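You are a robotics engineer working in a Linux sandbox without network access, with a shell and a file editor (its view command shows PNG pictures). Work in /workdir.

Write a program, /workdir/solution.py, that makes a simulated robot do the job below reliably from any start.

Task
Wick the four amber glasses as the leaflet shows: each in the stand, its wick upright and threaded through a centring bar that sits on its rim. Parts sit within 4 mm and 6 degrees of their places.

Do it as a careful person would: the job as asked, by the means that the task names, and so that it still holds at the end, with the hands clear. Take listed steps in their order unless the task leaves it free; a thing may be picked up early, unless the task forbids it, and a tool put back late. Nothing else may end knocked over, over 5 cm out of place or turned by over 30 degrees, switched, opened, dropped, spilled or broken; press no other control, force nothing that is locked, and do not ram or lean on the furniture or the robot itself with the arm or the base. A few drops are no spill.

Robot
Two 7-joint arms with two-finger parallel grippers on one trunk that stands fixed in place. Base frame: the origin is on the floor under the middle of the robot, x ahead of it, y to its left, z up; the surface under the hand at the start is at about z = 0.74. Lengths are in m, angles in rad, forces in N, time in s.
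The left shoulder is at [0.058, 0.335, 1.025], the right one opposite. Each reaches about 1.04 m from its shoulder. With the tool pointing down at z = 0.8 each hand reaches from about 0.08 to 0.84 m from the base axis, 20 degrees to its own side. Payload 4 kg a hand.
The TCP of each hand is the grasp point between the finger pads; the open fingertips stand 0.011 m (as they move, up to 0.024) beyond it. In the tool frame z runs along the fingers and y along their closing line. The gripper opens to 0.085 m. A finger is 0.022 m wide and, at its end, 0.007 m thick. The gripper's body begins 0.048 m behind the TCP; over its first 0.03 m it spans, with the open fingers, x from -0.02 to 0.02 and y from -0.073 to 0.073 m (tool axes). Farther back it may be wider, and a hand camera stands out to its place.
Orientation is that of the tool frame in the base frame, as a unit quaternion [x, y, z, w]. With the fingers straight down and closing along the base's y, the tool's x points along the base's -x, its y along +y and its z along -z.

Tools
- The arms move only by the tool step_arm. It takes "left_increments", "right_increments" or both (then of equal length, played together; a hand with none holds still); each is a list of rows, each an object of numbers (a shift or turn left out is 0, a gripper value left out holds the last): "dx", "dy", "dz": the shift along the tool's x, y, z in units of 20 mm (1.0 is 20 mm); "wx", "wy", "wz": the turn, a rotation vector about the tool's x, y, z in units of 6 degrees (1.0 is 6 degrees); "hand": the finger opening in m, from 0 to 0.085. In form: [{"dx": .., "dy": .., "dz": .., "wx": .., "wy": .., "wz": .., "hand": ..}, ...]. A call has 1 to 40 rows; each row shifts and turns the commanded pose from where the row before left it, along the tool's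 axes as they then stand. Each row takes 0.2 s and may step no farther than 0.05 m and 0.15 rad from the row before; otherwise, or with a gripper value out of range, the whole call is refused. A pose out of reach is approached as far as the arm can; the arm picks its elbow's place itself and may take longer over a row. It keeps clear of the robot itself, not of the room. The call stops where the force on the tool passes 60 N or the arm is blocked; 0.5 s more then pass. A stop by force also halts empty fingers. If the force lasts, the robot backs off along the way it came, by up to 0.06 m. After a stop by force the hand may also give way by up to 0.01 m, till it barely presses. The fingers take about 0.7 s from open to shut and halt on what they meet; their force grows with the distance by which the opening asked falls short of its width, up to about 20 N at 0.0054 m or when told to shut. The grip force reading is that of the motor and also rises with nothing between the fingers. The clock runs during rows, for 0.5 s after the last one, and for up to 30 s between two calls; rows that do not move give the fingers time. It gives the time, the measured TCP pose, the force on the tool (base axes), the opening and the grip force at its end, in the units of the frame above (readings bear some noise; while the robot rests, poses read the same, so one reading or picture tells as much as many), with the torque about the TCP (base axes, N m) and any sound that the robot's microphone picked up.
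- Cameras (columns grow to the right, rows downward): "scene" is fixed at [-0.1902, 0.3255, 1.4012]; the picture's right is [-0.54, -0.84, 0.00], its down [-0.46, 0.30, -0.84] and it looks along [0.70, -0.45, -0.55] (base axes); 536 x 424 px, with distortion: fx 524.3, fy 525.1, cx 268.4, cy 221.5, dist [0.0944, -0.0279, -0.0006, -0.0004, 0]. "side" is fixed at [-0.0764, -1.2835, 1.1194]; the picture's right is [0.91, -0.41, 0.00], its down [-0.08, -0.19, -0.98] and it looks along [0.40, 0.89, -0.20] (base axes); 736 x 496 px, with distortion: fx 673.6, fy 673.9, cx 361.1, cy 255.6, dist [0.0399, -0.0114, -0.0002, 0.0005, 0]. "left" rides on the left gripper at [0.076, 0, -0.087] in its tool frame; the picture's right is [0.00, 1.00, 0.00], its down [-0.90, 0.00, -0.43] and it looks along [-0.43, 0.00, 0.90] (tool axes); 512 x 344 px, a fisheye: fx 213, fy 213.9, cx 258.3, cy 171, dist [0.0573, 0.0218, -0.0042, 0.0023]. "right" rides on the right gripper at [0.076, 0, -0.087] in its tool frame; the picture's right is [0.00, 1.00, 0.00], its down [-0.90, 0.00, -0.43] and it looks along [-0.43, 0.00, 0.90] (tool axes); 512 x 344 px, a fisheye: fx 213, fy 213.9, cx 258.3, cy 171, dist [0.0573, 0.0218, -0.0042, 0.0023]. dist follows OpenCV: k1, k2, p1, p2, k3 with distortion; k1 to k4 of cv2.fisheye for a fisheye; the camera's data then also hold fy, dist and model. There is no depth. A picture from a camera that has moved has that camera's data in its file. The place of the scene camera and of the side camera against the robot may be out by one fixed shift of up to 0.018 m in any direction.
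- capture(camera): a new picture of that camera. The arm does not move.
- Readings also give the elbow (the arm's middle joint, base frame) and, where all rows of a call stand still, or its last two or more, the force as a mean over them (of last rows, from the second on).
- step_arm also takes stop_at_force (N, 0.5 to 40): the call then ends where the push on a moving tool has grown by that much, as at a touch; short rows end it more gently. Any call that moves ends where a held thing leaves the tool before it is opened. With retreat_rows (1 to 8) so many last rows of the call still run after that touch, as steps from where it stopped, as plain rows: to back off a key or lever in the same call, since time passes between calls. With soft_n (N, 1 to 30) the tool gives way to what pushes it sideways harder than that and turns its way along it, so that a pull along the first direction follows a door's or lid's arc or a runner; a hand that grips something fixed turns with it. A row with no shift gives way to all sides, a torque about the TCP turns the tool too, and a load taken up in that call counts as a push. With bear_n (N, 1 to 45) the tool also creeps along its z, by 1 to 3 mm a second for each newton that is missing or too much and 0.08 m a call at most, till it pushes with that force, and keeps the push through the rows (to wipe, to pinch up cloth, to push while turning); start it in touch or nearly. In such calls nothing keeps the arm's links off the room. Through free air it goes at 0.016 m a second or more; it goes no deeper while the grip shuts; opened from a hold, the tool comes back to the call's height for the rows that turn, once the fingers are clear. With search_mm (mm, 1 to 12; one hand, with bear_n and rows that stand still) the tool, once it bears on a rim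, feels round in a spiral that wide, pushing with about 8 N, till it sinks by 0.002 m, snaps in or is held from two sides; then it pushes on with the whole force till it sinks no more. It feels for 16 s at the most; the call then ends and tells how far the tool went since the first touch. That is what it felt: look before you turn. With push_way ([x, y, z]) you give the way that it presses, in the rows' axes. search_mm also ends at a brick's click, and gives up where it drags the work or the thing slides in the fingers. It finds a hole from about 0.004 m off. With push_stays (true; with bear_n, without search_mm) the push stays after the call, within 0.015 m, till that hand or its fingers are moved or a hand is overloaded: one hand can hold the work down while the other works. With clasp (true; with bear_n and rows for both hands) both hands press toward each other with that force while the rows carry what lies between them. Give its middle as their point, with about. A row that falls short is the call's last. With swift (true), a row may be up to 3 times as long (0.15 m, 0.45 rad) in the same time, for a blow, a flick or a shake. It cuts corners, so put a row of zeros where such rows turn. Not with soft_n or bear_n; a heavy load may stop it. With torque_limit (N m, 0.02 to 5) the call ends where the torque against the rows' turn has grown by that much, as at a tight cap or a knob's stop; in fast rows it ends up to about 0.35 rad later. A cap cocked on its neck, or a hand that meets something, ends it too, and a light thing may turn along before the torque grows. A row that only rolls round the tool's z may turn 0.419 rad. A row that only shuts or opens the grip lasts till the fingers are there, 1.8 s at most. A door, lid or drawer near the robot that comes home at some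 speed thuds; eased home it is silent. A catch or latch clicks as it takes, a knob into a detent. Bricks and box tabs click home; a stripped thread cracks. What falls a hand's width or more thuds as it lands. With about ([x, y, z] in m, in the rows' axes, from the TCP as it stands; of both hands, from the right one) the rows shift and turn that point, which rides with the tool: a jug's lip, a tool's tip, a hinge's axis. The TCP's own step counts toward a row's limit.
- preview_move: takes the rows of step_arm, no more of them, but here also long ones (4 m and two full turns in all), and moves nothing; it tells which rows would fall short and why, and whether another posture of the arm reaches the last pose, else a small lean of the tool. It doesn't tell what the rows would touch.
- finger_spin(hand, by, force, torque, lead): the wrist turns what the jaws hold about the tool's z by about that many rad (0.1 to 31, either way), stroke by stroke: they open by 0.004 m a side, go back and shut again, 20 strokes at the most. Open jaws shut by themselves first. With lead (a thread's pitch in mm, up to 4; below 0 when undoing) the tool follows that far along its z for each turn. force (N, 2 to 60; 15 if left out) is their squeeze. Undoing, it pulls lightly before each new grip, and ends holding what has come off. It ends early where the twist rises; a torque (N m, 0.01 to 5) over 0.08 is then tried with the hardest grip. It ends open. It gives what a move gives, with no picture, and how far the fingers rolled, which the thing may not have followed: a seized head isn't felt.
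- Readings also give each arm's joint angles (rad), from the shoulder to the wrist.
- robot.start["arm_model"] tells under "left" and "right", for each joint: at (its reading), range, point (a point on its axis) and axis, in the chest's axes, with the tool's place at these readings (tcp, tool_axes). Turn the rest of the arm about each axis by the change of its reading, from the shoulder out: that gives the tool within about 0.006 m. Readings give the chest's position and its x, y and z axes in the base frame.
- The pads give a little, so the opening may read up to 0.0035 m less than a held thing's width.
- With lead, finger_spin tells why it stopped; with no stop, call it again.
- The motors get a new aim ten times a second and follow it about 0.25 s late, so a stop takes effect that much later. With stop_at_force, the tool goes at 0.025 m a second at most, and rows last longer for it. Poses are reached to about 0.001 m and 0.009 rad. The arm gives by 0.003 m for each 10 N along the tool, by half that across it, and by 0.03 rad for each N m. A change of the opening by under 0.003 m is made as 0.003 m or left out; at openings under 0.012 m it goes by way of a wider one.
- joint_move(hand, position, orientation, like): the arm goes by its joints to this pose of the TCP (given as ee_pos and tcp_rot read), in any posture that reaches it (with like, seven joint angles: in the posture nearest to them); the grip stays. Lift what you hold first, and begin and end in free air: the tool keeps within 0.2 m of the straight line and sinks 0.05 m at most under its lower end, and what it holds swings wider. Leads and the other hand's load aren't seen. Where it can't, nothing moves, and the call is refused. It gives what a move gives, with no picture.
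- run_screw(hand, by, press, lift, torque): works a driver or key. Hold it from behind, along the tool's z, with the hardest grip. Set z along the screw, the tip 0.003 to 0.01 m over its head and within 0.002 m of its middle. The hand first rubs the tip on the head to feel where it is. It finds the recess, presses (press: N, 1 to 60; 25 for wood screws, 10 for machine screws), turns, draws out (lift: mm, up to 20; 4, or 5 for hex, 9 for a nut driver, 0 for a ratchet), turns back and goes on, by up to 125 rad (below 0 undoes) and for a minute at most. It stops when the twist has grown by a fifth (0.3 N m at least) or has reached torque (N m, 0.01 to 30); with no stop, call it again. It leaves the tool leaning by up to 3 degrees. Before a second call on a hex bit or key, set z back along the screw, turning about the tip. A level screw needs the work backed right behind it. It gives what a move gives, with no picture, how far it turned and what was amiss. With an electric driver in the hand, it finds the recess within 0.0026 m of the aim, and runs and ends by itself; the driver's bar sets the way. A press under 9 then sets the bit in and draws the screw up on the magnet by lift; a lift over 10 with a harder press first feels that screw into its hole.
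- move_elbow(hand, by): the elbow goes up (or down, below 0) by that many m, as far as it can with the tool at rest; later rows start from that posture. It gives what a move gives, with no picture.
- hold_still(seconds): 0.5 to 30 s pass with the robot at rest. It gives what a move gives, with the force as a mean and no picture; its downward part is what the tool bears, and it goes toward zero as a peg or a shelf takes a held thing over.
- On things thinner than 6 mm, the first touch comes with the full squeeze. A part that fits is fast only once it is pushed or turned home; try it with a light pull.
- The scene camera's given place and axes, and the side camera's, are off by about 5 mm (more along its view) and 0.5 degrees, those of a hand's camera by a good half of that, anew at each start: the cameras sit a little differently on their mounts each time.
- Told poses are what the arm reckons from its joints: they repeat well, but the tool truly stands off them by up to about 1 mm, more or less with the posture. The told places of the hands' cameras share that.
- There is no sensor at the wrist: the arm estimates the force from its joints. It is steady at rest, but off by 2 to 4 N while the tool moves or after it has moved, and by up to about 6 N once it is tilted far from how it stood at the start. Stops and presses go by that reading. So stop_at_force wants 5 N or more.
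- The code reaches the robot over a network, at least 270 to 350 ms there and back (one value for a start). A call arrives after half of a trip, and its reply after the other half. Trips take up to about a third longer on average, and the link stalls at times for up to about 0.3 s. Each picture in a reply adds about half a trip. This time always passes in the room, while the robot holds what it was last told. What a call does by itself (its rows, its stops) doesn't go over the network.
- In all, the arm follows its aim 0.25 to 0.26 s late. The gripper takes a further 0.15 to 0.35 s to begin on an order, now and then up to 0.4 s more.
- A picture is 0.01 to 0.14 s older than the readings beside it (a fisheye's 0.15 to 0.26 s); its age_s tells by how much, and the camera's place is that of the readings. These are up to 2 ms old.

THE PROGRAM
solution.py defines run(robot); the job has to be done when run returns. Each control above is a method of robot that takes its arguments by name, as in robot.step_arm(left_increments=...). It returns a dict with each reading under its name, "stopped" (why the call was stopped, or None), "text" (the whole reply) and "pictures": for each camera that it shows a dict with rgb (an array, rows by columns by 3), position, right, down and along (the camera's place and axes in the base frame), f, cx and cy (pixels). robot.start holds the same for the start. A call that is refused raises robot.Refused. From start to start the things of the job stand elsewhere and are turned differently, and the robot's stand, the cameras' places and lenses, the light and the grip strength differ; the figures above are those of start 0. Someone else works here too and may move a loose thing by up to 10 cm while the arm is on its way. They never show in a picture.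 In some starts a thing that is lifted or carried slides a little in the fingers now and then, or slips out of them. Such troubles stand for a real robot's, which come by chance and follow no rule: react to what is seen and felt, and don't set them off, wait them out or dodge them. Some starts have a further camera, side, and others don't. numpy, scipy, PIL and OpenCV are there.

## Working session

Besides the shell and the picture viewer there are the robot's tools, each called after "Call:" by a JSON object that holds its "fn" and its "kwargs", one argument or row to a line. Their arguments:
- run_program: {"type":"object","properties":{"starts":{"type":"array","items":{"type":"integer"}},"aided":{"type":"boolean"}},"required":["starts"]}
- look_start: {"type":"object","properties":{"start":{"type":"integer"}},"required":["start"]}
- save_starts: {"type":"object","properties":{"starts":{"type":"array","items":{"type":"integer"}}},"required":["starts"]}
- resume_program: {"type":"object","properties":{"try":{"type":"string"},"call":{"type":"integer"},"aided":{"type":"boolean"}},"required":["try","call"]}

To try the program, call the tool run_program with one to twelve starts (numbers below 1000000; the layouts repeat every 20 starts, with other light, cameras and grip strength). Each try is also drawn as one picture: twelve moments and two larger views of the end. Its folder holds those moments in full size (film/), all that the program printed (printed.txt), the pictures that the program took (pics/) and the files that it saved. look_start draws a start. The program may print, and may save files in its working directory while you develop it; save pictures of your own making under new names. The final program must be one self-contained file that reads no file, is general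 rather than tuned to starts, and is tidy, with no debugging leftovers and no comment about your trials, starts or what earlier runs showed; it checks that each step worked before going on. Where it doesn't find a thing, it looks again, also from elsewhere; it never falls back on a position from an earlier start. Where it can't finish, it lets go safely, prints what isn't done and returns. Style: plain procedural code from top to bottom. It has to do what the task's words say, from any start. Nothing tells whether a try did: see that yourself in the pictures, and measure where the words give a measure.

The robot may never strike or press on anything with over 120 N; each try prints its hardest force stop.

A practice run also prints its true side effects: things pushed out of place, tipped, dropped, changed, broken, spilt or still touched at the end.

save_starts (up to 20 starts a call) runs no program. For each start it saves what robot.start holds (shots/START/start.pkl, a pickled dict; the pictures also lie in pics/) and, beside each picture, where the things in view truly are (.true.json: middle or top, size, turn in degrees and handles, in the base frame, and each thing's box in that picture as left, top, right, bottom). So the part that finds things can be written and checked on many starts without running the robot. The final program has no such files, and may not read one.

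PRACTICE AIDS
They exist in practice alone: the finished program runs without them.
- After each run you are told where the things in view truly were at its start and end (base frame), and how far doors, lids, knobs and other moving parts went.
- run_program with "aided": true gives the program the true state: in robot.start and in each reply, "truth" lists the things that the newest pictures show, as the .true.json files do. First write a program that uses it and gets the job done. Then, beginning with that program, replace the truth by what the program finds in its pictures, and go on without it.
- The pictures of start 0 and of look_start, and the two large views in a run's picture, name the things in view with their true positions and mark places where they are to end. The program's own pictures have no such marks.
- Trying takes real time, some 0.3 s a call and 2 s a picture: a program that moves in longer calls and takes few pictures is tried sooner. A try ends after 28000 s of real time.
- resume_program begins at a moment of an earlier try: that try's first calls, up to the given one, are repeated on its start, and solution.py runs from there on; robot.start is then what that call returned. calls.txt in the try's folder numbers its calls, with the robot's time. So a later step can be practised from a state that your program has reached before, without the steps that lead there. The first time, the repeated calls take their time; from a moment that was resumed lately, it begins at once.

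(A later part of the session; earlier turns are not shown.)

```bash
cd /workdir; wc -l dev/p1_vision.py dev/p2_motion.py; cat dev/p2_motion.py
```

```text
  502 dev/p1_vision.py
  704 dev/p2_motion.py
 1206 total


# What is known: world["things"] lists each thing's kind, pose, pocket and whether it sits in its place

def new_thing(kind, pose, pocket=None, sits=False):
    return {"kind": kind, "pose": pose, "pocket": pocket, "sits": sits}


def things_of(world, *kinds):
    return [thing for thing in world["things"] if thing["kind"] in kinds]


def phantoms(world, kind):
    """Sightings that a close look did not bear out."""
    return [thing for thing in world["phantoms"] if thing["kind"] == kind]


def forget(world, things):
    world["things"] = [known for known in world["things"] if all(known is not thing for thing in things)]


def seat(world, kind, pocket):
    """Where a part belongs; a bar lies across the stand."""
    return things_of(world, "stand")[0]["pose"] @ frame((POCKETS[pocket], 0, SEAT[kind])) @ spin(z=90)


def aim(world, kind, pocket):
    """Where to set a part: a glass has a little play in its pocket, so its wick and bar meet it halfway."""
    place = seat(world, kind, pocket)
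    for glass in things_of(world, "glass"):
        if kind != "glass" and glass["pocket"] == pocket:
            place[:2, 3] = (place[:2, 3] + glass["pose"][:2, 3]) / 2
    return place


def in_stand(world):
    return [thing for thing in world["things"] if thing["pocket"] is not None]


def loose(world, *kinds):
    return [thing for thing in things_of(world, *kinds) if thing["pocket"] is None]


def missing(world):
    """The kinds of part and pockets that are not done, in the leaflet's order."""
    placed = [(thing["kind"], thing["pocket"]) for thing in world["things"] if thing["sits"]]
    return [(kind, pocket) for kind in PARTS for pocket in range(4) if (kind, pocket) not in placed]


def obstacles(world, near, but=None):
    """Points on the things that stand on the board near some places."""
    skins = [skin_of(thing) for thing in things_of(world, "stand", *PARTS) if thing is not but]
    points = np.vstack(skins + [np.zeros((0, 3))])
    inside = (points > near.min(0) - 0.3) & (points < near.max(0) + 0.3)
    return points[inside.all(1)]


# The hand's shape and the arm's reach

def hand(world):
    readings = world["readings"]
    return frame(readings["right_ee_pos"], Rotation.from_quat(readings["right_tcp_rot"]).as_matrix())


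def fingertip(opening):
    """How far the fingertips stand beyond the TCP."""
    return np.interp(opening, (0, 0.04, 0.064, OPEN), (0.024, 0.0226, 0.018, 0.011))


def hand_boxes(narrow, wide):
    """Low and high corners of boxes that hold the hand's one half at any opening between two."""
    tip, back, inner, outer = fingertip(narrow), fingertip(wide), narrow / 2, wide / 2
    return np.array([[(-0.011, inner, back - 0.02), (0.011, outer + 0.008, tip)],
                     [(-0.011, inner, back - 0.038), (0.011, outer + 0.013, tip - 0.02)],
                     [(-0.016, inner, back - 0.06), (0.016, outer + 0.031, tip - 0.038)],
                     [(-0.025, -0.075, -0.08), (0.025, 0.075, -0.046)],
                     [(-0.05, -0.065, -0.37), (0.05, 0.065, -0.078)],
                     [(0.03, -0.03, -0.13), (0.1, 0.03, -0.07)]])


def hand_corners(tools, boxes):
    corners = [(x, side * y, z) for box in boxes for x, y, z in product(*box.T) for side in (1, -1)]
    return np.array(corners) @ tools[:, :3, :3].transpose(0, 2, 1) + tools[:, None, :3, 3]


def clearances(world, tools, boxes, but=None):
    """For each tool pose, the hand's distance from the floor and from the things."""
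    corners = hand_corners(tools, boxes)
    local = (obstacles(world, tools[:, :3, 3], but) - tools[:, None, :3, 3]) @ tools[:, :3, :3]
    local[..., 1] = np.abs(local[..., 1])
    rooms = [np.maximum(low - local, local - high).max(2).min(1, initial=1) for low, high in boxes]
    return height_over(world["things"], corners).min(1), np.min(rooms, axis=0)


def posture(tools):
    """Tool poses as the arm has to take them: lean (a rotation vector), turn about the vertical,
    the last joint's roll from the middle of its range, and the wrist's place from the shoulder."""
    rotation = Rotation.from_matrix((tools @ DOWN)[..., :3, :3])
    wrist = tools[..., :3, 3] - 0.31 * tools[..., :3, 2] - SHOULDER
    middle = np.arctan2(wrist[..., 1], wrist[..., 0]) - 2.6
    quat = rotation.as_quat()
    roll = (2 * np.arctan2(quat[..., 2], quat[..., 3]) - middle + np.pi) % (2 * np.pi) - np.pi
    lean = rotation * Rotation.from_rotvec(np.multiply.outer(middle + roll, (0, 0, -1)))
    return lean.as_rotvec(), middle + roll, roll, wrist


def strain(world, tools, boxes):
    """How awkward tool poses are: for the arm, and for being near the leaflet behind the board."""
    lean, yaw, roll, wrist = posture(tools)
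    lean, span = norm(lean, axis=1), norm(wrist, axis=1)
    twist = np.abs(roll) + 0.5 * lean
    cost = (lean ** 2 + 0.5 * ramp(span, 0.63, 0.71) + 0.5 * ramp(span, 0.32, 0.26) + 0.5 * ramp(twist, 2.2, 2.75)
            + 0.04 * np.abs(yaw - posture(hand(world))[1]))
    for board in things_of(world, "board"):
        corners = hand_corners(tools, boxes)
        back = carry(board["pose"], footprint("board", 0))[:, 0].max()
        cost += 3 * ramp((corners[..., 0] - 0.3 * (corners[..., 2] - TABLE)).max(1), back + 0.02, back + 0.12)
    return np.where((span > 0.26) & (span < 0.71) & (twist < 2.75) & (lean < 1.2) & (wrist[:, 0] > 0.11), cost, np.inf)


# Moving

def path(start, goal, step):
    """Poses on the way from one to another; it bends round the shoulder where the arm cannot fold so tightly."""
    leans, yaws, _, _ = posture(np.array([start, goal]))
    shift, lean, yaw = goal[:3, 3] - start[:3, 3], leans[1] - leans[0], yaws[1] - yaws[0]
    count = int(max((norm(shift) + 0.2 * norm(lean)) / step, (abs(yaw) + norm(lean)) / 0.14)) + 1
    poses = np.array([frame(start[:3, 3] + share * shift,
                            turn(leans[0] + share * lean) @ turn((0, 0, yaws[0] + share * yaw))) @ DOWN
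                      for share in np.arange(count + 1) / count])
    wrist = posture(poses)[3]
    fold = np.sqrt(np.maximum(0.255 ** 2 - wrist[:, 2] ** 2, 0)) / norm(wrist[:, :2], axis=1)
    poses[1:, :2, 3] += (wrist[:, :2] * np.maximum(fold - 1, 0)[:, None])[1:]
    return poses


def play(robot, world, rows, **stops):
    """Play rows on the right arm. Gives True after a touch that was asked for; any other stop is trouble."""
    for first in range(0, len(rows), 40):
        world["readings"] = robot.step_arm(right_increments=rows[first:first + 40], **stops)
        note("play", world, len(rows), stops)  #DBG
        stopped = world["readings"]["stopped"]
        if stopped and "left the tool" in stopped:
            world["held"] = None
        if stopped and "as was asked" not in stopped:
            raise RuntimeError(stopped)
        if stopped:
            return True
    return False


def rows_to(world, goal, step):
    """The rows of step_arm that take the hand to a pose."""
    poses, rows = path(hand(world), goal, step), []
    for stride in inv(poses[:-1]) @ poses[1:]:
        units = np.r_[stride[:3, 3] / 0.02, Rotation.from_matrix(stride[:3, :3]).as_rotvec(degrees=True) / 6]
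        rows.append(dict(zip(("dx", "dy", "dz", "wx", "wy", "wz"), units.tolist())))
    return rows


def move(robot, world, goal, opening=None, touch=None):
    """Move the tool to a pose; with touch, slowly and only until it meets that force. Gives whether it did."""
    rows = rows_to(world, goal, 0.004 if touch else 0.028)
    if opening is not None:
        rows[0]["hand"] = opening
    note("goal", goal)  #DBG
    touched = play(robot, world, rows, stop_at_force=touch) if touch else play(robot, world, rows + [{"dx": 0.0}] * 2)
    off = inv(goal) @ hand(world)
    if not touched and (norm(off[:3, 3]) > 0.006 or Rotation.from_matrix(off[:3, :3]).magnitude() > 0.06):
        raise RuntimeError("the arm fell short of its goal")
    return touched


def rise(robot, world, height):
    """Lift the hand to a height, or as near to it as the arm can."""
    if hand(world)[2, 3] < height:
        play(robot, world, rows_to(world, raised(hand(world), height - hand(world)[2, 3]), 0.028))


def set_fingers(robot, world, opening):
    play(robot, world, [{"dx": 0.0, "hand": float(opening)}] * 3)


def swing(robot, side, places, lean, like):
    """Bring an arm by its joints to the first of these places that it can get to. Gives the readings, or None."""
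    orientation = Rotation.from_matrix((spin(y=lean, z=180) @ DOWN)[:3, :3]).as_quat().tolist()
    for place in places:
        try:
            return robot.joint_move(hand=side, position=place, orientation=orientation, like=like)
        except robot.Refused:
            continue
    print(f"The {side} arm could not change its posture.")
    return None


def go_home(robot, world):
    """Bring the arm into its usual posture, high over the table."""
    rise(robot, world, 1.03)
    homes = [[0.45, -0.42, 1.07], [0.42, -0.2, 1.07], [0.36, -0.55, 1.07]]
    world["readings"] = swing(robot, "right", homes, 0, [-0.2, 0.3, 0, 1.5, 0, 1.35, 0.2]) or world["readings"]


def wrist_is_flipped(world):
    return abs(world["readings"]["right_joint angles"][4]) > 2


def is_clear(world, tools, boxes):
    """Whether the hand, and what it holds, pass the things at these poses with room to spare."""
    if np.min(clearances(world, tools, boxes)) < 0.012:
        return False
    if world["held"] is None:
        return True
    kind, points = world["held"]["kind"], obstacles(world, tools[:, :3, 3])
    for pose in raised(tools @ world["held"]["pose"], -0.012):
        skin = carry(pose, surface(kind))
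        if min(height_over(world["things"], skin).min(), gap(kind, pose, points).min(initial=1)) < 0.01:
            return False
    return True


def hover(robot, world, goal, opening=None):
    """Rise as far as it takes to pass over the things, and go to a goal or straight above it."""
    start, width = hand(world), world["readings"]["right_width"]
    boxes = hand_boxes(*sorted((width, opening or width)))
    for height in np.arange(min(start[2, 3], goal[2, 3]), 1.06, 0.008):
        up, over = (raised(pose, max(height - pose[2, 3], 0)) for pose in (start, goal))
        if is_clear(world, path(up, over, 0.015), boxes):
            break
    if up[2, 3] > start[2, 3]:
        move(robot, world, up)
    move(robot, world, over, opening)


# Looking

def limbs(world):
    """Corner points of the left finger, of the right one and of the gripper's body."""
    width = world["readings"]["right_width"]
    corners = hand_corners(hand(world)[None], hand_boxes(width, width)[:4])[0]
    return corners[:48:2], corners[1:48:2], corners[48:]


def snap(robot, world):
    return dict(robot.capture(camera="right")["pictures"]["right"], limbs=limbs(world))


def look_at(robot, world, place, yaws, distance=0.08):
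    """A picture of a place from above, with the open hand turned about as one of the yaws says."""
    if wrist_is_flipped(world):
        go_home(robot, world)
    away = np.degrees(np.arctan2(*(place - SHOULDER)[1::-1]))
    tools, costs = [], []
    for yaw in yaws:
        for off in (0, -20, 20, -45, 45):
            for lean in (0, -15, 15, -30, 30, -45):
                for back in (0, 0.025, 0.05, 0.08):
                    tools.append(frame(place) @ spin(y=lean, z=away) @ spin(z=yaw + off - away) @ DOWN
                                 @ frame((0, 0, -distance - back)))
                    costs.append(abs(off) / 40 + 8 * back)
    tools, boxes = np.array(tools), hand_boxes(OPEN, OPEN)
    costs += strain(world, tools, boxes) + 100 * (np.min(clearances(world, tools, boxes), axis=0) < 0.015)
    if costs.min() > 100:
        raise RuntimeError("a place is out of the hand's sight")
    hover(robot, world, tools[np.argmin(costs)], OPEN)
    return snap(robot, world)


def two_views(robot, world, place, yaw):
    """Views of a place with the hand along a yaw, or against it, and then across it."""
    return [make_view(look_at(robot, world, place, (way, way + 180)), world["mount"]) for way in (yaw, yaw + 90)]


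def move_stand(world, pose):
    """Note a new pose of the stand, and take what is in it along."""
    for stand in things_of(world, "stand"):
        for thing in in_stand(world) + [stand]:
            thing["pose"] = pose @ inv(stand["pose"]) @ thing["pose"]


def calibrate(robot, world):
    """Find where the stand is and how the camera truly sits on the hand, from five views of the stand."""
    guess = things_of(world, "stand")[0]["pose"]
    views = []
    for yaw, lean in ((180, 0), (-90, 0), (-90, 25), (-30, 0), (-30, -25)):
        hover(robot, world, frame((*guess[:2, 3], 0.88)) @ spin(y=lean, z=yaw) @ DOWN)
        views.append(without(make_view(snap(robot, world), np.eye(4)), in_stand(world)))
    slack = [0.01, 0.01, 0.0005, 0, 0, 0.05] + [0.004] * 3 + [0.007] * 3
    pose, match, mount = fit("stand", views, guess, slack, (8, 6, 5, 4, 3, 2, 2, 1.5, 1.5))
    note("calibrate", match, pose, mount)  #DBG
    if match < 0.3:
        raise RuntimeError("the stand is not where it was seen")
    move_stand(world, pose)
    world["mount"], world["calibrated"] = mount, True


def check_stand(world, views, limit):
    """Make sure that the stand has not been moved by more than a limit."""
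    guess = things_of(world, "stand")[0]["pose"]
    views = [without(view, in_stand(world)) for view in views]
    pose, match, _ = fit("stand", views, guess, (0.002, 0.002, 0, 0, 0, 0.01))
    note("stand", match, pose)  #DBG
    off = inv(guess) @ pose
    if match < 0.25 or norm(off[:3, 3]) > limit or abs(heading(off)) > 500 * limit:
        world["calibrated"] = False
        raise RuntimeError("the stand is not where it was seen")


def sits_right(world, kind, pocket, pose, limit):
    """Whether a part is upright and within a limit of its place, both in the stand and in its glass."""
    place, middle = seat(world, kind, pocket), aim(world, kind, pocket)
    aside = max(norm((pose - axis)[:2, 3]) for axis in (place, 2 * middle - place))
    turned = abs((heading(inv(place) @ pose) + 90) % 180 - 90) if kind == "bar" else 0
    return aside < limit and abs(pose[2, 3] - place[2, 3]) < 0.003 and tilt(pose) < 4.5 and turned < 4.5


def look_into(robot, world, pocket, latest):
    """Look into a pocket from two sides, and note what is there and whether it sits right;
    most strictly for the kind of part that was put there last."""
    yaw = heading(things_of(world, "stand")[0]["pose"])
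    yaw += 90 * round((np.degrees(posture(hand(world))[1]) - yaw) / 90)
    middle = seat(world, "bar", pocket)[:3, 3]
    ground = things_of(world, "stand")
    both = views = two_views(robot, world, middle, yaw)
    forget(world, [thing for thing in things_of(world, *PARTS) if norm((thing["pose"][:3, 3] - middle)[:2]) < 0.03])
    for kind, leeway in (("glass", 0.025), ("bar", 0.025), ("wick", 0.014)):
        place, half = aim(world, kind, pocket), SIZE[kind][2] / 2
< truncated lines 330-413 >
... "wick": [(0.027, spin(), 0.012, 0.003, (0, 15, 30), 0), (0.035, spin(), 0.004, 0.003, (0, 15, 30), 0.5)]
        + [(z, spin(), 0.004, 0.003, (45, 65, 90, 115), 0.5 + 15 * abs(z)) for z in (-0.02, 0, 0.018, 0.035)],
        "bar": [(0.0025, spin(), 0.004, 0.016, (0, 12, 25), 0), (0.0045, spin(), 0.004, 0.016, (0, 12, 25), 0.3),
                (0.0025, spin(z=90), 0.004, 0.064, range(0, 181, 5), 1), (0.0025, spin(), 0.004, 0.016, (160, 180), 1)]
        + [(0.0025, spin(x=roll), 0.004, 0.009, (0, 20), 1) for roll in (90, -90)]
        + [(0.0025, frame((x, 0, 0)), 0.004, 0.016, (0, 25, 45, 60, 120, 135, 155, 180), 4) for x in (0.022, 0.03)],
    }[kind]
    return [(raised(way, height) @ spin(y=lean) @ DOWN @ frame((0, 0, depth - fingertip(width))),
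             width, cost + min(abs(lean) / 50, 0.5))
            for height, way, depth, width, leans, cost in styles for lean in {*leans, *(-lean for lean in leans)}]


def alike(kind, poses):
    """All poses that look the same as these."""
    return np.array([pose @ spin(z=way) for pose in poses for way in range(0, 360, 180 if kind == "bar" else 15)])


def easiest(world, tools, width, spare, margin, but=None):
    """The easiest of some tool poses that keep a margin from the things, lifted just clear of the floor, and its cost.

    The hand's boxes are a little too large, so a margin just below zero is a tight fit.
    """
    boxes = hand_boxes(width, width + spare)
    costs = strain(world, tools, boxes)
    if np.isinf(costs).all():
        return tools[0], np.inf
    tools, costs = tools[np.isfinite(costs)], costs[np.isfinite(costs)]
    lift = np.maximum(0.0005 - clearances(world, tools, boxes, but)[0], 0)
    tools[:, 2, 3] += lift
    room = clearances(world, tools, boxes, but)[1]
    costs += 150 * lift + ramp(room, 0.008, -0.002) + 15 * ramp(room, 0.001, -0.001)
    costs[(lift > 0.0075) | (room < margin)] = np.inf
    return tools[np.argmin(costs)], costs.min()


def goals(world, thing, pocket):
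    """Lists of poses to bring a part to, the best first: its place in a pocket, or else a free spot of the board.

    There it is upright, or on its side with its top to the right, where the hand has room to lean, or on its side
    in any way, or upside down; the next grip then takes it a step further.
    """
    kind = thing["kind"]
    if pocket is not None:
        yield alike(kind, [aim(world, kind, pocket)]), pocket
    board = things_of(world, "board")[0]["pose"]
    top = board[2, 3] + SIZE["board"][2] / 2
    spots = grid(board[:2, 3] - (0.1, 0.34), board[:2, 3] + (0.11, 0.3), 0.02, top + 0.01).reshape(-1, 3)
    room = np.min([gap(other["kind"], other["pose"], spots) for other in things_of(world, "stand", *PARTS)
                   if other is not thing], axis=0)
    merit = 3 * np.minimum(room, 0.07) - 0.3 * np.abs(norm((spots - SHOULDER)[:, :2], axis=1) - 0.42)
    spots = spots[np.argsort(-merit)[:9:4]] - (0, 0, 0.01)
    side = {"glass": [87], "wick": [96], "bar": [90, 105]}[kind]
    lies = [([0], 20 if kind == "bar" else 360), (side, 360), (side, 20 if kind == "bar" else 45), ([180], 360)]
    for rolls, step in lies[:3 if kind == "wick" else 4]:
        poses = [spin(x=roll, z=way) for roll in rolls for way in range(0, 360, step)]
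        yield alike(kind, [raised(frame(spot) @ pose, -carry(pose, surface(kind))[:, 2].min())
                           for pose in poses for spot in spots]), None


def plan(world, thing, pocket):
    """The easiest grip for the best goal that a part can be brought to: its cost, tool pose and width."""
    kind, picks, best = thing["kind"], [], (np.inf, None, None)
    for grip, width, price in grips(kind):
        tool, cost = easiest(world, alike(kind, [thing["pose"]]) @ grip, width, 0.014, -0.003, thing)
        picks.append((price + cost, tool, width, grip))
    for rank, (poses, _) in enumerate(goals(world, thing, pocket)):
        for cost, tool, width, grip in sorted(picks, key=lambda pick: pick[0]):
            if 10 * rank + cost < best[0]:
                cost += 10 * rank + easiest(world, poses @ grip, width, SPARE[kind], 0.001, thing)[1]
                best = min(best, (cost, tool, width), key=lambda entry: entry[0])
        if best[0] < 10 * rank + 10:
            break
    return best


# Handling

def pick_up(robot, world, thing, pocket):
    """Look at a part from two sides and grip it in a way that suits its goal. Gives False if there is no such way."""
    kind, place = thing["kind"], thing["pose"][:3, 3]
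    tool = plan(world, thing, pocket)[1]
    views = two_views(robot, world, place, np.degrees(posture(hand(world) if tool is None else tool)[1]) - 90)
    screens = [other for other in in_stand(world) if other["pocket"] != thing["pocket"]]
    views = [without(view, screens) for view in views]
    pose, match = settle(kind, views, thing["pose"], world["things"])
    hidden = in_sight(views[-1], kind, pose) < 0.5
    last_match = match if hidden else fit(kind, views[-1:], pose, [0.001] * 3, (2, 1.5))[1]
    note("close", kind, match, last_match, pose)  #DBG
    if max(match, (match + last_match) / 2) < LEAST_MATCH or last_match < 0.8 * LEAST_MATCH:
        world["phantoms"].append(thing)
        raise RuntimeError(f"a {kind} is not where it was seen")
    thing["pose"] = pose = levelled(pose)
    _, tool, width = plan(world, thing, pocket)
    note("plan", _, tool, width)  #DBG
    if tool is None:
        return False
    hover(robot, world, tool, width + 0.014)
    for _ in range(2):
        if not move(robot, world, tool, touch=8):
            break
    if hand(world)[2, 3] > tool[2, 3] + 0.003:
        raise RuntimeError(f"the fingers met something on the way to a {kind}")
    set_fingers(robot, world, max(width - 0.007, 0))
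    if not max(width - 0.004, 0.0015) < world["readings"]["right_width"] < width + 0.004:
        raise RuntimeError(f"the fingers did not close on the {kind}")
    poses = inv(hand(world)) @ alike(kind, [pose])
    world["held"] = new_thing(kind, poses[np.argmax(poses[:, 1, 1])])
    forget(world, [thing])
    for wick in things_of(world, "wick"):
        if kind == "bar" and wick["sits"] and wick["pocket"] == thing["pocket"]:  # freed, it stands up straight
            foot = frame((0, 0, -SIZE["wick"][2] / 2))
            wick["pose"] = frame((wick["pose"] @ foot)[:3, 3]) @ inv(foot)
    return True


def see_held(world, view):
    """Measure how the held part sits between the fingers, where it may have slid."""
    held, tool = world["held"], hand(world)
    closing = np.abs(held["pose"][1, :3])
    slack = np.r_[0.0006 + 0.004 * np.abs(held["pose"][2, :3]), 0.01 + 0.06 * closing]
    slides = [(0, z) for z in (0, 0.007, 0.014, 0.021)]
    slides += [(x, 0.002) for x in (-0.012, -0.007, -0.0035, 0.0035, 0.007, 0.012)]
    fits = []
    for x, z in slides:
        pose, match, _ = fit(held["kind"], [view], tool @ frame((x, 0, z)) @ held["pose"], slack)
        fits.append((match * (1 - 0.15 * np.count_nonzero((x, z)) - 4 * np.hypot(x, z)), match, pose))
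    _, match, pose = max(fits, key=lambda entry: entry[0])
    note("held", held, tool, fits, match, pose)  #DBG
    if match < (0.28 if held["kind"] == "glass" else 0.14):
        raise RuntimeError(f"the {held['kind']} is not seen between the fingers")
    held["pose"] = inv(tool) @ pose


def placing(world, pocket):
    """The tool pose that sets the held part down at the best of its goals, and the pocket if it is that."""
    held, width = world["held"], world["readings"]["right_width"]
    for poses, into in goals(world, held, pocket):
        tool, cost = easiest(world, poses @ inv(held["pose"]), width, SPARE[held["kind"]], -0.0015)
        if cost < np.inf:
            return tool, into
    raise RuntimeError(f"there is no way to set the {held['kind']} down")


def release(robot, world):
    """Open the fingers just enough to free the held part."""
    held = world["held"]
    world["things"].append(new_thing(held["kind"], hand(world) @ held["pose"]))
    world["held"] = None
    set_fingers(robot, world, min(world["readings"]["right_width"] + SPARE[held["kind"]], OPEN))


def set_down(robot, world, pocket):
    """Bring the held part to a pocket, or else to a free spot, and let go of it once it rests there."""
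    kind = world["held"]["kind"]
    tool, pocket = placing(world, pocket)
    for _ in range(3):
        hover(robot, world, tool)
        if pocket is None:
            break
        view = make_view(snap(robot, world), world["mount"])
        if tilt(hand(world) @ DOWN) < 25:  # a leaning hand sees too little of the stand
            check_stand(world, [view], 0.006)
        see_held(world, view)
        tool, pocket = placing(world, pocket)
        if norm((tool - hand(world))[:2, 3]) < 0.005:
            break
    entry = raised(tool, hand(world)[2, 3] - tool[2, 3])
    for wick in things_of(world, "wick"):
        if kind == "bar" and pocket is not None and wick["pocket"] == pocket:
            tip = carry(wick["pose"], (0, 0, SIZE["wick"][2] / 2))
            entry = frame(tip + (0, 0, 0.008) - aim(world, "bar", pocket)[:3, 3]) @ tool
    move(robot, world, entry)
    for depth in (0.003, 0.003, 0.006, 0.009):  # the force reading drifts, so a touch too high up is tried again
        if move(robot, world, raised(tool, -depth), touch=6) and hand(world)[2, 3] < tool[2, 3] + 0.004:
            break
    note("down", world, tool)  #DBG
    if pocket is not None and hand(world)[2, 3] > tool[2, 3] + 0.004:
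        raise RuntimeError(f"the {kind} did not go down to its place")
    release(robot, world)
    return pocket


def in_the_way(world, kind, pocket):
    """What has to come off a pocket before a part can go there, the topmost last."""
    stacked = [thing for above in PARTS[PARTS.index(kind):] for thing in things_of(world, above)
               if thing["pocket"] == pocket]
    place = seat(world, "glass", pocket)
    return stacked + [thing for thing in loose(world, *PARTS) if gap("glass", place, skin_of(thing)).min() < 0.003]


def next_job(world):
    """The first kind of part that is missing, a pocket for it, and the thing to move for that.

    Pockets with something in the way come first, then the farthest, so that parts are carried over empty ones.
    """
    kind = missing(world)[0][0]
    places = {pocket: seat(world, kind, pocket) for lacking, pocket in missing(world) if lacking == kind}
    parts = loose(world, kind)
    pocket = max(places, key=lambda pocket: (len(in_the_way(world, kind, pocket)),
                                             sum(apart(part["pose"], places[pocket]) for part in parts)))
    if in_the_way(world, kind, pocket):
        return kind, pocket, in_the_way(world, kind, pocket)[-1]
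    if not parts:
        world["phantoms"] = []
        raise RuntimeError(f"a {kind} is not in sight")
    costs = [plan(world, part, pocket)[0] + 5 * apart(part["pose"], places[pocket]) for part in parts]
    return kind, pocket, parts[np.argmin(costs)]


def sweep(robot, world, thing):
    """Push a part away from the stand with the shut fingers, or else along it towards its nearer end."""
    stand = things_of(world, "stand")[0]["pose"]
    along, away = (stand[:3, :2] * np.sign(carry(inv(stand), thing["pose"][:3, 3])[:2])).T
    skin = skin_of(thing)
    spots = np.array(sorted(skin[::2], key=lambda spot: norm((spot - thing["pose"][:3, 3])[:2])))
    spots[:, 2] = skin[:, 2].min()
    for way in (away, (away + along) / 2 ** 0.5, (away - along) / 2 ** 0.5, along, -along):
        for spot in spots:
            tools = np.array([frame(spot - 0.018 * way) @ spin(y=lean, z=yaw) @ DOWN @ frame((0, 0, -fingertip(0)))
                              for lean in (0, 15, -15) for yaw in range(0, 360, 30)])
            tool, cost = easiest(world, tools, 0, 0, 0.002)
            if cost < np.inf:
                hover(robot, world, tool, 0.0)
                move(robot, world, tool, touch=6)
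                move(robot, world, frame(0.04 * way) @ hand(world), touch=10)
                return


def make_room(robot, world, thing):
    """Clear the way to a part that cannot be gripped: move a loose neighbour aside, or else push the part out."""
    near = [other for other in loose(world, *PARTS) if other is not thing and apart(other["pose"], thing["pose"]) < 0.1]
    for other in sorted(near, key=lambda other: apart(other["pose"], thing["pose"])):
        if pick_up(robot, world, other, None):
            set_down(robot, world, None)
            return
    sweep(robot, world, thing)
    raise RuntimeError(f"a {thing['kind']} lay out of the fingers' reach")


def fill(robot, world):
    """Fill the places in the leaflet's order, looking after each part whether it sits right."""
    jobs = []
    while missing(world):
        kind, pocket, thing = next_job(world)
        jobs.append((kind, pocket))
        if jobs.count((kind, pocket)) > 6:
            raise RuntimeError(f"a {kind} does not sit right")
        goal = pocket if thing["kind"] == kind else None
        note("fill", kind, pocket, thing)  #DBG
        if not pick_up(robot, world, thing, goal):
            make_room(robot, world, thing)
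        elif set_down(robot, world, goal) is not None or thing["pocket"] is not None:
            inspect(robot, world, pocket, kind)


def let_go(robot, world):
    """After trouble: put down what is held, and take the hand clear."""
    if world["held"] is not None:
        try:
            rise(robot, world, 0.95)
            if wrist_is_flipped(world):
                go_home(robot, world)
            set_down(robot, world, None)
        except (RuntimeError, robot.Refused):
            if world["held"] is not None:
                move(robot, world, raised(hand(world), TABLE - hand(world)[2, 3]), touch=6)
                release(robot, world)
    set_fingers(robot, world, min(world["readings"]["right_width"] + 0.011, OPEN))
    rise(robot, world, 0.97)


def run(robot):
    world = {"readings": robot.start, "mount": np.eye(4), "calibrated": False,
             "things": [], "phantoms": [], "held": None}
    swing(robot, "left", [[0.52, 0.33, 1.4], [0.48, 0.3, 1.33]], 55, [0, 0, 0, 1.1, 0, 1.1, 0])
    for attempt in range(16):
        try:
            if attempt == 0:
                go_home(robot, world)
            else:
                let_go(robot, world)
            survey(robot, world, attempt)
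            fill(robot, world)
            for pocket in range(4):
                inspect(robot, world, pocket)
            if not missing(world):
                break
        except (RuntimeError, robot.Refused) as trouble:
            print("Looking again:", trouble)
            note("trouble", trouble)  #DBG
    try:
        let_go(robot, world)
    except (RuntimeError, robot.Refused) as trouble:
        print("The hand may not be clear:", trouble)
    print("Not done:", ", ".join(f"{kind} in pocket {pocket + 1}" for kind, pocket in missing(world)) or "nothing")
```

```bash
cd /workdir; sed -n 328,416p dev/p2_motion.py
```

```text
        if match < LEAST_MATCH:
            poses = rests(kind, place[2, 3] - half, (0, 12, 20, 28, 36))
            for rough, _ in find(kind, views, middle, 0.8 * leeway, poses, 1, ground + phantoms(world, kind)):
                pose, match = settle(kind, views, rough, ground)
        note("inspect", world, kind, pocket, match, pose, place)  #DBG
        if match > LEAST_MATCH and all(norm((carry(pose, (0, 0, z)) - middle)[:2]) < reach
                                       for z, reach in ((-half, leeway), (0, 0.023))):
            sits = sits_right(world, kind, pocket, pose, 0.0026 if kind == latest else 0.0033)
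            world["things"].append(new_thing(kind, pose, pocket, sits))
            if kind == "bar":
                views = [without(view, world["things"][-1:]) for view in views]
        elif kind == "glass":
            break
    check_stand(world, both, 0.002)
    return both


def inspect(robot, world, pocket, latest=None):
    """Look into a pocket, and once more from other sides before anything in it counts as wrong. Gives the views."""
    known = sum(thing["pocket"] == pocket for thing in world["things"]) + (latest is not None)
    views = look_into(robot, world, pocket, latest)
    inside = [thing["sits"] for thing in world["things"] if thing["pocket"] == pocket]
    return views if all(inside) and len(inside) >= known else look_into(robot, world, pocket, latest)


def find_loose(world, kind, wide, close):
    """Find the parts of a kind that are in no pocket: on the board or, if need be, on the stand or the table."""
    board, stand = (things_of(world, name)[0]["pose"][:3, 3] for name in ("board", "stand"))
    on_board = TABLE + SIZE["board"][2]
    on_stand = on_board + SIZE["stand"][2]
    zones = [(wide, board, (0.15, 0.39) if kind == "wick" else (0.185, 0.52), [(on_board, (0, 96))]),
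             (close or wide, stand, (0.09, 0.2), [(on_stand, (0, 96, 104)), (on_stand + 0.043, (90,)),
                                                 (on_board, (0, 68, 78, 96, 106, 116)), (TABLE, (110, 120))]),
             (wide, board, (0.185, 0.5), [(TABLE, (0, 96))])]
    others, lacking, found = world["things"] + phantoms(world, kind), 4 - len(things_of(world, kind)), []
    for views, middle, half, floors in zones:
        if sum(merit > SURE for _, merit in found) >= lacking:
            break
        if kind == "wick":
            screens = things_of(world, *PARTS) + (things_of(world, "stand") if middle is board else [])
            views = [without(view, screens) for view in views]
        poses = [pose for floor, leans in floors for pose in rests(kind, floor, leans)]
        found = likeliest(kind, found + find(kind, views, middle, half, poses, lacking, others), lacking, others)
    world["things"] += [new_thing(kind, pose) for pose, _ in found]


def survey(robot, world, attempt):
    """Find the board, the stand and all parts anew, from other places at each attempt."""
    pictures = []
    for number, y in enumerate(np.linspace(-0.52, 0.2, 6) + 0.03 * (attempt % 3 - 1)):
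        place = np.array([0.38 + 0.12 * ((number + attempt) % 2), y, TABLE])
        pictures.append(look_at(robot, world, place, [(180, 180, -90)[attempt % 3]], 0.24))
    views = [without(make_view(picture, world["mount"]), in_stand(world)) for picture in pictures]
    on_board = TABLE + SIZE["board"][2]
    found = [pose for kind, floor in (("board", TABLE), ("stand", on_board))
             for pose, _ in find(kind, views, (0.47, -0.15), (0.22, 0.3), rests(kind, floor), 1)]
    if len(found) < 2:
        raise RuntimeError("the stand on its board is not in sight")
    board, stand = found
    if world["calibrated"] and apart(stand, things_of(world, "stand")[0]["pose"]) < 0.006:
        stand = things_of(world, "stand")[0]["pose"]
    else:
        world["calibrated"] = False
    move_stand(world, stand)
    world["things"] = [new_thing("board", board), new_thing("stand", stand)] + in_stand(world)
    if not world["calibrated"]:
        calibrate(robot, world)
    views = [make_view(picture, world["mount"]) for picture in pictures]
    world["things"][0]["pose"] = fit("board", views, board, (0.005, 0.005, 0, 0, 0, 0.02))[0]
    close = [view for pocket in range(4 if attempt > 0 else 0) for view in inspect(robot, world, pocket)]
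    for kind in ("glass", "bar", "wick"):
        find_loose(world, kind, views, close)
    note("survey", world)  #DBG


# Choosing a grip

def grips(kind):
    """Ways to grip a part: the tool's pose in its frame, its width between the fingers, and a cost."""
    styles = {  # height gripped, turn or shift of the tool, depth of the fingertips, width, leans, cost
        "glass": [(0.005, spin(), 0.012, 0.051, (0, 15, 30, 45, 65), 0),
                  (0, spin(), 0.008, 0.05, (90, 115, 135, 155, 180), 1)],
        "wick": [(0.027, spin(), 0.012, 0.003, (0, 15, 30), 0), (0.035, spin(), 0.004, 0.003, (0, 15, 30), 0.5)]
        + [(z, spin(), 0.004, 0.003, (45, 65, 90, 115), 0.5 + 15 * abs(z)) for z in (-0.02, 0, 0.018, 0.035)],
        "bar": [(0.0025, spin(), 0.004, 0.016, (0, 12, 25), 0), (0.0045, spin(), 0.004, 0.016, (0, 12, 25), 0.3),
                (0.0025, spin(z=90), 0.004, 0.064, range(0, 181, 5), 1), (0.0025, spin(), 0.004, 0.016, (160, 180), 1)]
        + [(0.0025, spin(x=roll), 0.004, 0.009, (0, 20), 1) for roll in (90, -90)]
        + [(0.0025, frame((x, 0, 0)), 0.004, 0.016, (0, 25, 45, 60, 120, 135, 155, 180), 4) for x in (0.022, 0.03)],
    }[kind]
```

```bash
cd /workdir; ls runs/030_start251; cat runs/030_start251/printed.txt | tail -30; wc -l runs/030_start251/dev_log.txt; grep -n -i "trouble\|fault\|VERDICT" runs/030_start251/dev_log.txt | head -40; cat dev/p3_debug.py | head -80
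```

```text
calls.txt
dev_log.txt
film
film.png
log.pkl
pics
printed.txt
solution.py
Looking again: injected drop of glass
Looking again: injected drop of wick
Looking again: injected drop of bar
Looking again: a bar lay out of the fingers' reach
Looking again: a bar is not where it was seen
Looking again: a bar lay out of the fingers' reach
Looking again: a bar lay out of the fingers' reach
Looking again: a bar lay out of the fingers' reach
Looking again: the stand is not where it was seen
Looking again: the stand is not where it was seen
Not done: nothing
VERDICT GOOD glass 2.3/0 0.7/0 1.1/0 1.0/0 | wick 1.1/0 1.2/1 0.4/0 2.3/0 | bar 1.1/0 1.9/0 1.4/0 1.4/0
1820 runs/030_start251/dev_log.txt
292:TROUBLE injected drop of glass
681:TROUBLE injected drop of wick
986:TROUBLE injected drop of bar
1142:TROUBLE a bar lay out of the fingers' reach
1226:TROUBLE a bar is not where it was seen
1338:TROUBLE a bar lay out of the fingers' reach
1427:TROUBLE a bar lay out of the fingers' reach
1515:TROUBLE a bar lay out of the fingers' reach
1592:TROUBLE the stand is not where it was seen
1632:TROUBLE the stand is not where it was seen
1819:VERDICT GOOD glass 2.3/0 0.7/0 1.1/0 1.0/0 | wick 1.1/0 1.2/1 0.4/0 2.3/0 | bar 1.1/0 1.9/0 1.4/0 1.4/0


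import pickle as _pickle, time as _time, traceback as _tb
np.set_printoptions(precision=1, suppress=True, linewidth=200)
_F = None; _PICS = []; _N = [0]; _GOAL = [None]
def _p(P): return 'None' if P is None else '(%.4f %.4f %.4f t%.0f h%.0f)' % (*P[:3, 3], tilt(P), heading(P))
def _t(T):
    lean, yaw, roll, wrist = posture(T)
    return '(%.4f %.4f %.4f yaw%.0f lean%.0f)' % (*T[:3, 3], np.degrees(yaw), np.degrees(norm(lean)))
def _w(*a):
    if _F: print(*a, file=_F, flush=True)
def note(what, *a):
    if what == 'goal': _GOAL[0] = a[0]
    elif what == 'play':
        w, n, stops = a; r = w['readings']; T = hand(w); G = _GOAL[0]; _GOAL[0] = None
        extra = {k: str(v)[:110] for k, v in r.items() if 'out of reach' in k or k == 'heard' or (k == 'stopped' and v)}
        _w('   m%d' % _N[0], n, _t(T), 'err', (T[:3, 3] - G[:3, 3]) * 1e3 if G is not None else '', 'w', r['right_width'], 'F', r['right_wrist_force'], 'q', np.array(r['right_joint angles']), 't%.0f' % r['clock'], extra or '')
    elif what == 'settle': _w('      settle', a[0], ' '.join('%.2f/%.2f/t%.0f' % (f[0], f[1], tilt(f[2])) for f in sorted(a[1], key=lambda f: -f[0])[:3]))
    elif what == 'find': _w('      find', a[0], '%.2f %.2f' % a[1:3], _p(a[3]))
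    elif what == 'calibrate': _w('CAL %.2f' % a[0], _p(a[1]), a[2][:3, 3] * 1e3, Rotation.from_matrix(a[2][:3, :3]).as_rotvec() * 1e3); _PICS.append(('mount', a[2]))
    elif what == 'stand': _w('      stand %.2f' % a[0], _p(a[1]))
    elif what == 'inspect':
        w, kind, pocket, match, pose, place = a
        if match < LEAST_MATCH: pose = None
        off = None if pose is None else inv(place) @ pose
        _w('  INSPECT', kind, pocket, '%.2f' % match, _p(pose), '' if off is None else 'off %s t%.1f h%.1f %s' % (off[:3, 3] * 1e3, tilt(off), heading(off), 'ok' if sits_right(w, kind, pocket, pose, .0026) else 'BAD'))
    elif what == 'survey':
        for t in a[0]['things']: _w('SURVEY', t['kind'], _p(t['pose']), t['pocket'], t['sits'])
    elif what == 'close': _w('  CLOSE', a[0], '%.2f %.2f' % a[1:3], _p(a[3]))
    elif what == 'plan': _w('  PLAN %.2f' % a[0], _t(a[1]) if a[1] is not None else None, a[2])
    elif what == 'held':
        held, tool, fits, match, pose = a; new = inv(tool) @ pose
        _w('  HELD', held['kind'], '%.2f' % match, 'slid', (new[:3, 3] - held['pose'][:3, 3]) * 1e3, np.degrees(Rotation.from_matrix(new[:3, :3] @ held['pose'][:3, :3].T).as_rotvec()), _p(pose), ' '.join('%.2f' % f[1] for f in fits))
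        _PICS.append(('held', held['kind'], held['pose'].copy(), tool))
    elif what == 'down': _w('  DOWN', (hand(a[0])[:3, 3] - a[1][:3, 3]) * 1e3, _p(hand(a[0]) @ a[0]['held']['pose']))
    elif what == 'fill': _w('FILL', a[0], a[1], a[2]['kind'], _p(a[2]['pose']), 'cpu %.0f' % _time.process_time())
    elif what == 'trouble': _w('TROUBLE', a[0])
class _Robot:
    def __init__(s, r): s.r = r; s.start = r.start; s.Refused = r.Refused
    def __getattr__(s, name):
        def call(**k):
            out = getattr(s.r, name)(**k); _N[0] += 1
            if name == 'capture':
                _PICS.append(('pic', _N[0], dict(out['pictures'][k['camera']]), out.get('truth'))); _w('      pic', _N[0])
            if name == 'joint_move': _w('joint_move', out[k['hand'] + '_ee_pos'], out[k['hand'] + '_joint angles'], out[k['hand'] + '_elbow'], out['stopped'])
            return out
        return call
def _verdict(robot):
    T = {}
    for cam in ('scene', 'right'):
        for t in robot.capture(camera=cam).get('truth') or []: T[(t['name'], tuple(t['centre']))] = t
    S = [t for t in T.values() if 'stand' in t['name']]
    if not S: return
    S = frame(S[0]['centre']) @ spin(z=S[0]['yaw'] + 180); out = []; good = True
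    for kind, name in (('glass', 'amber glass'), ('wick', 'long wick'), ('bar', 'centring bar')):
        o = []
        for x in POCKETS:
            c = carry(S, (x, 0, SEAT[kind] + 0.0002)); ts = [t for t in T.values() if t['name'] == name]
            t = min(ts, key=lambda t: norm(t['centre'] - c)); d = norm(t['centre'] - c) * 1e3
            yaw = abs((t['yaw'] - heading(S)) % 180 - 90) if kind == 'bar' else 0
            o.append('%.1f/%d' % (d, max(t['tilt'], yaw))); good &= d < 4 and max(t['tilt'], yaw) < 6
        out.append(kind + ' ' + ' '.join(o))
    for p in (print, _w): p('VERDICT', 'GOOD' if good else 'BAD', ' | '.join(out))
_run = run
def run(robot):
    global _F
    _F = open('dev_log.txt', 'w')
    try: _run(_Robot(robot)); _verdict(robot)
    except BaseException: _w(_tb.format_exc()); raise
    finally: _w('END cpu %.0f' % _time.process_time()); _pickle.dump(_PICS, open('log.pkl', 'wb')); _F.close()
```

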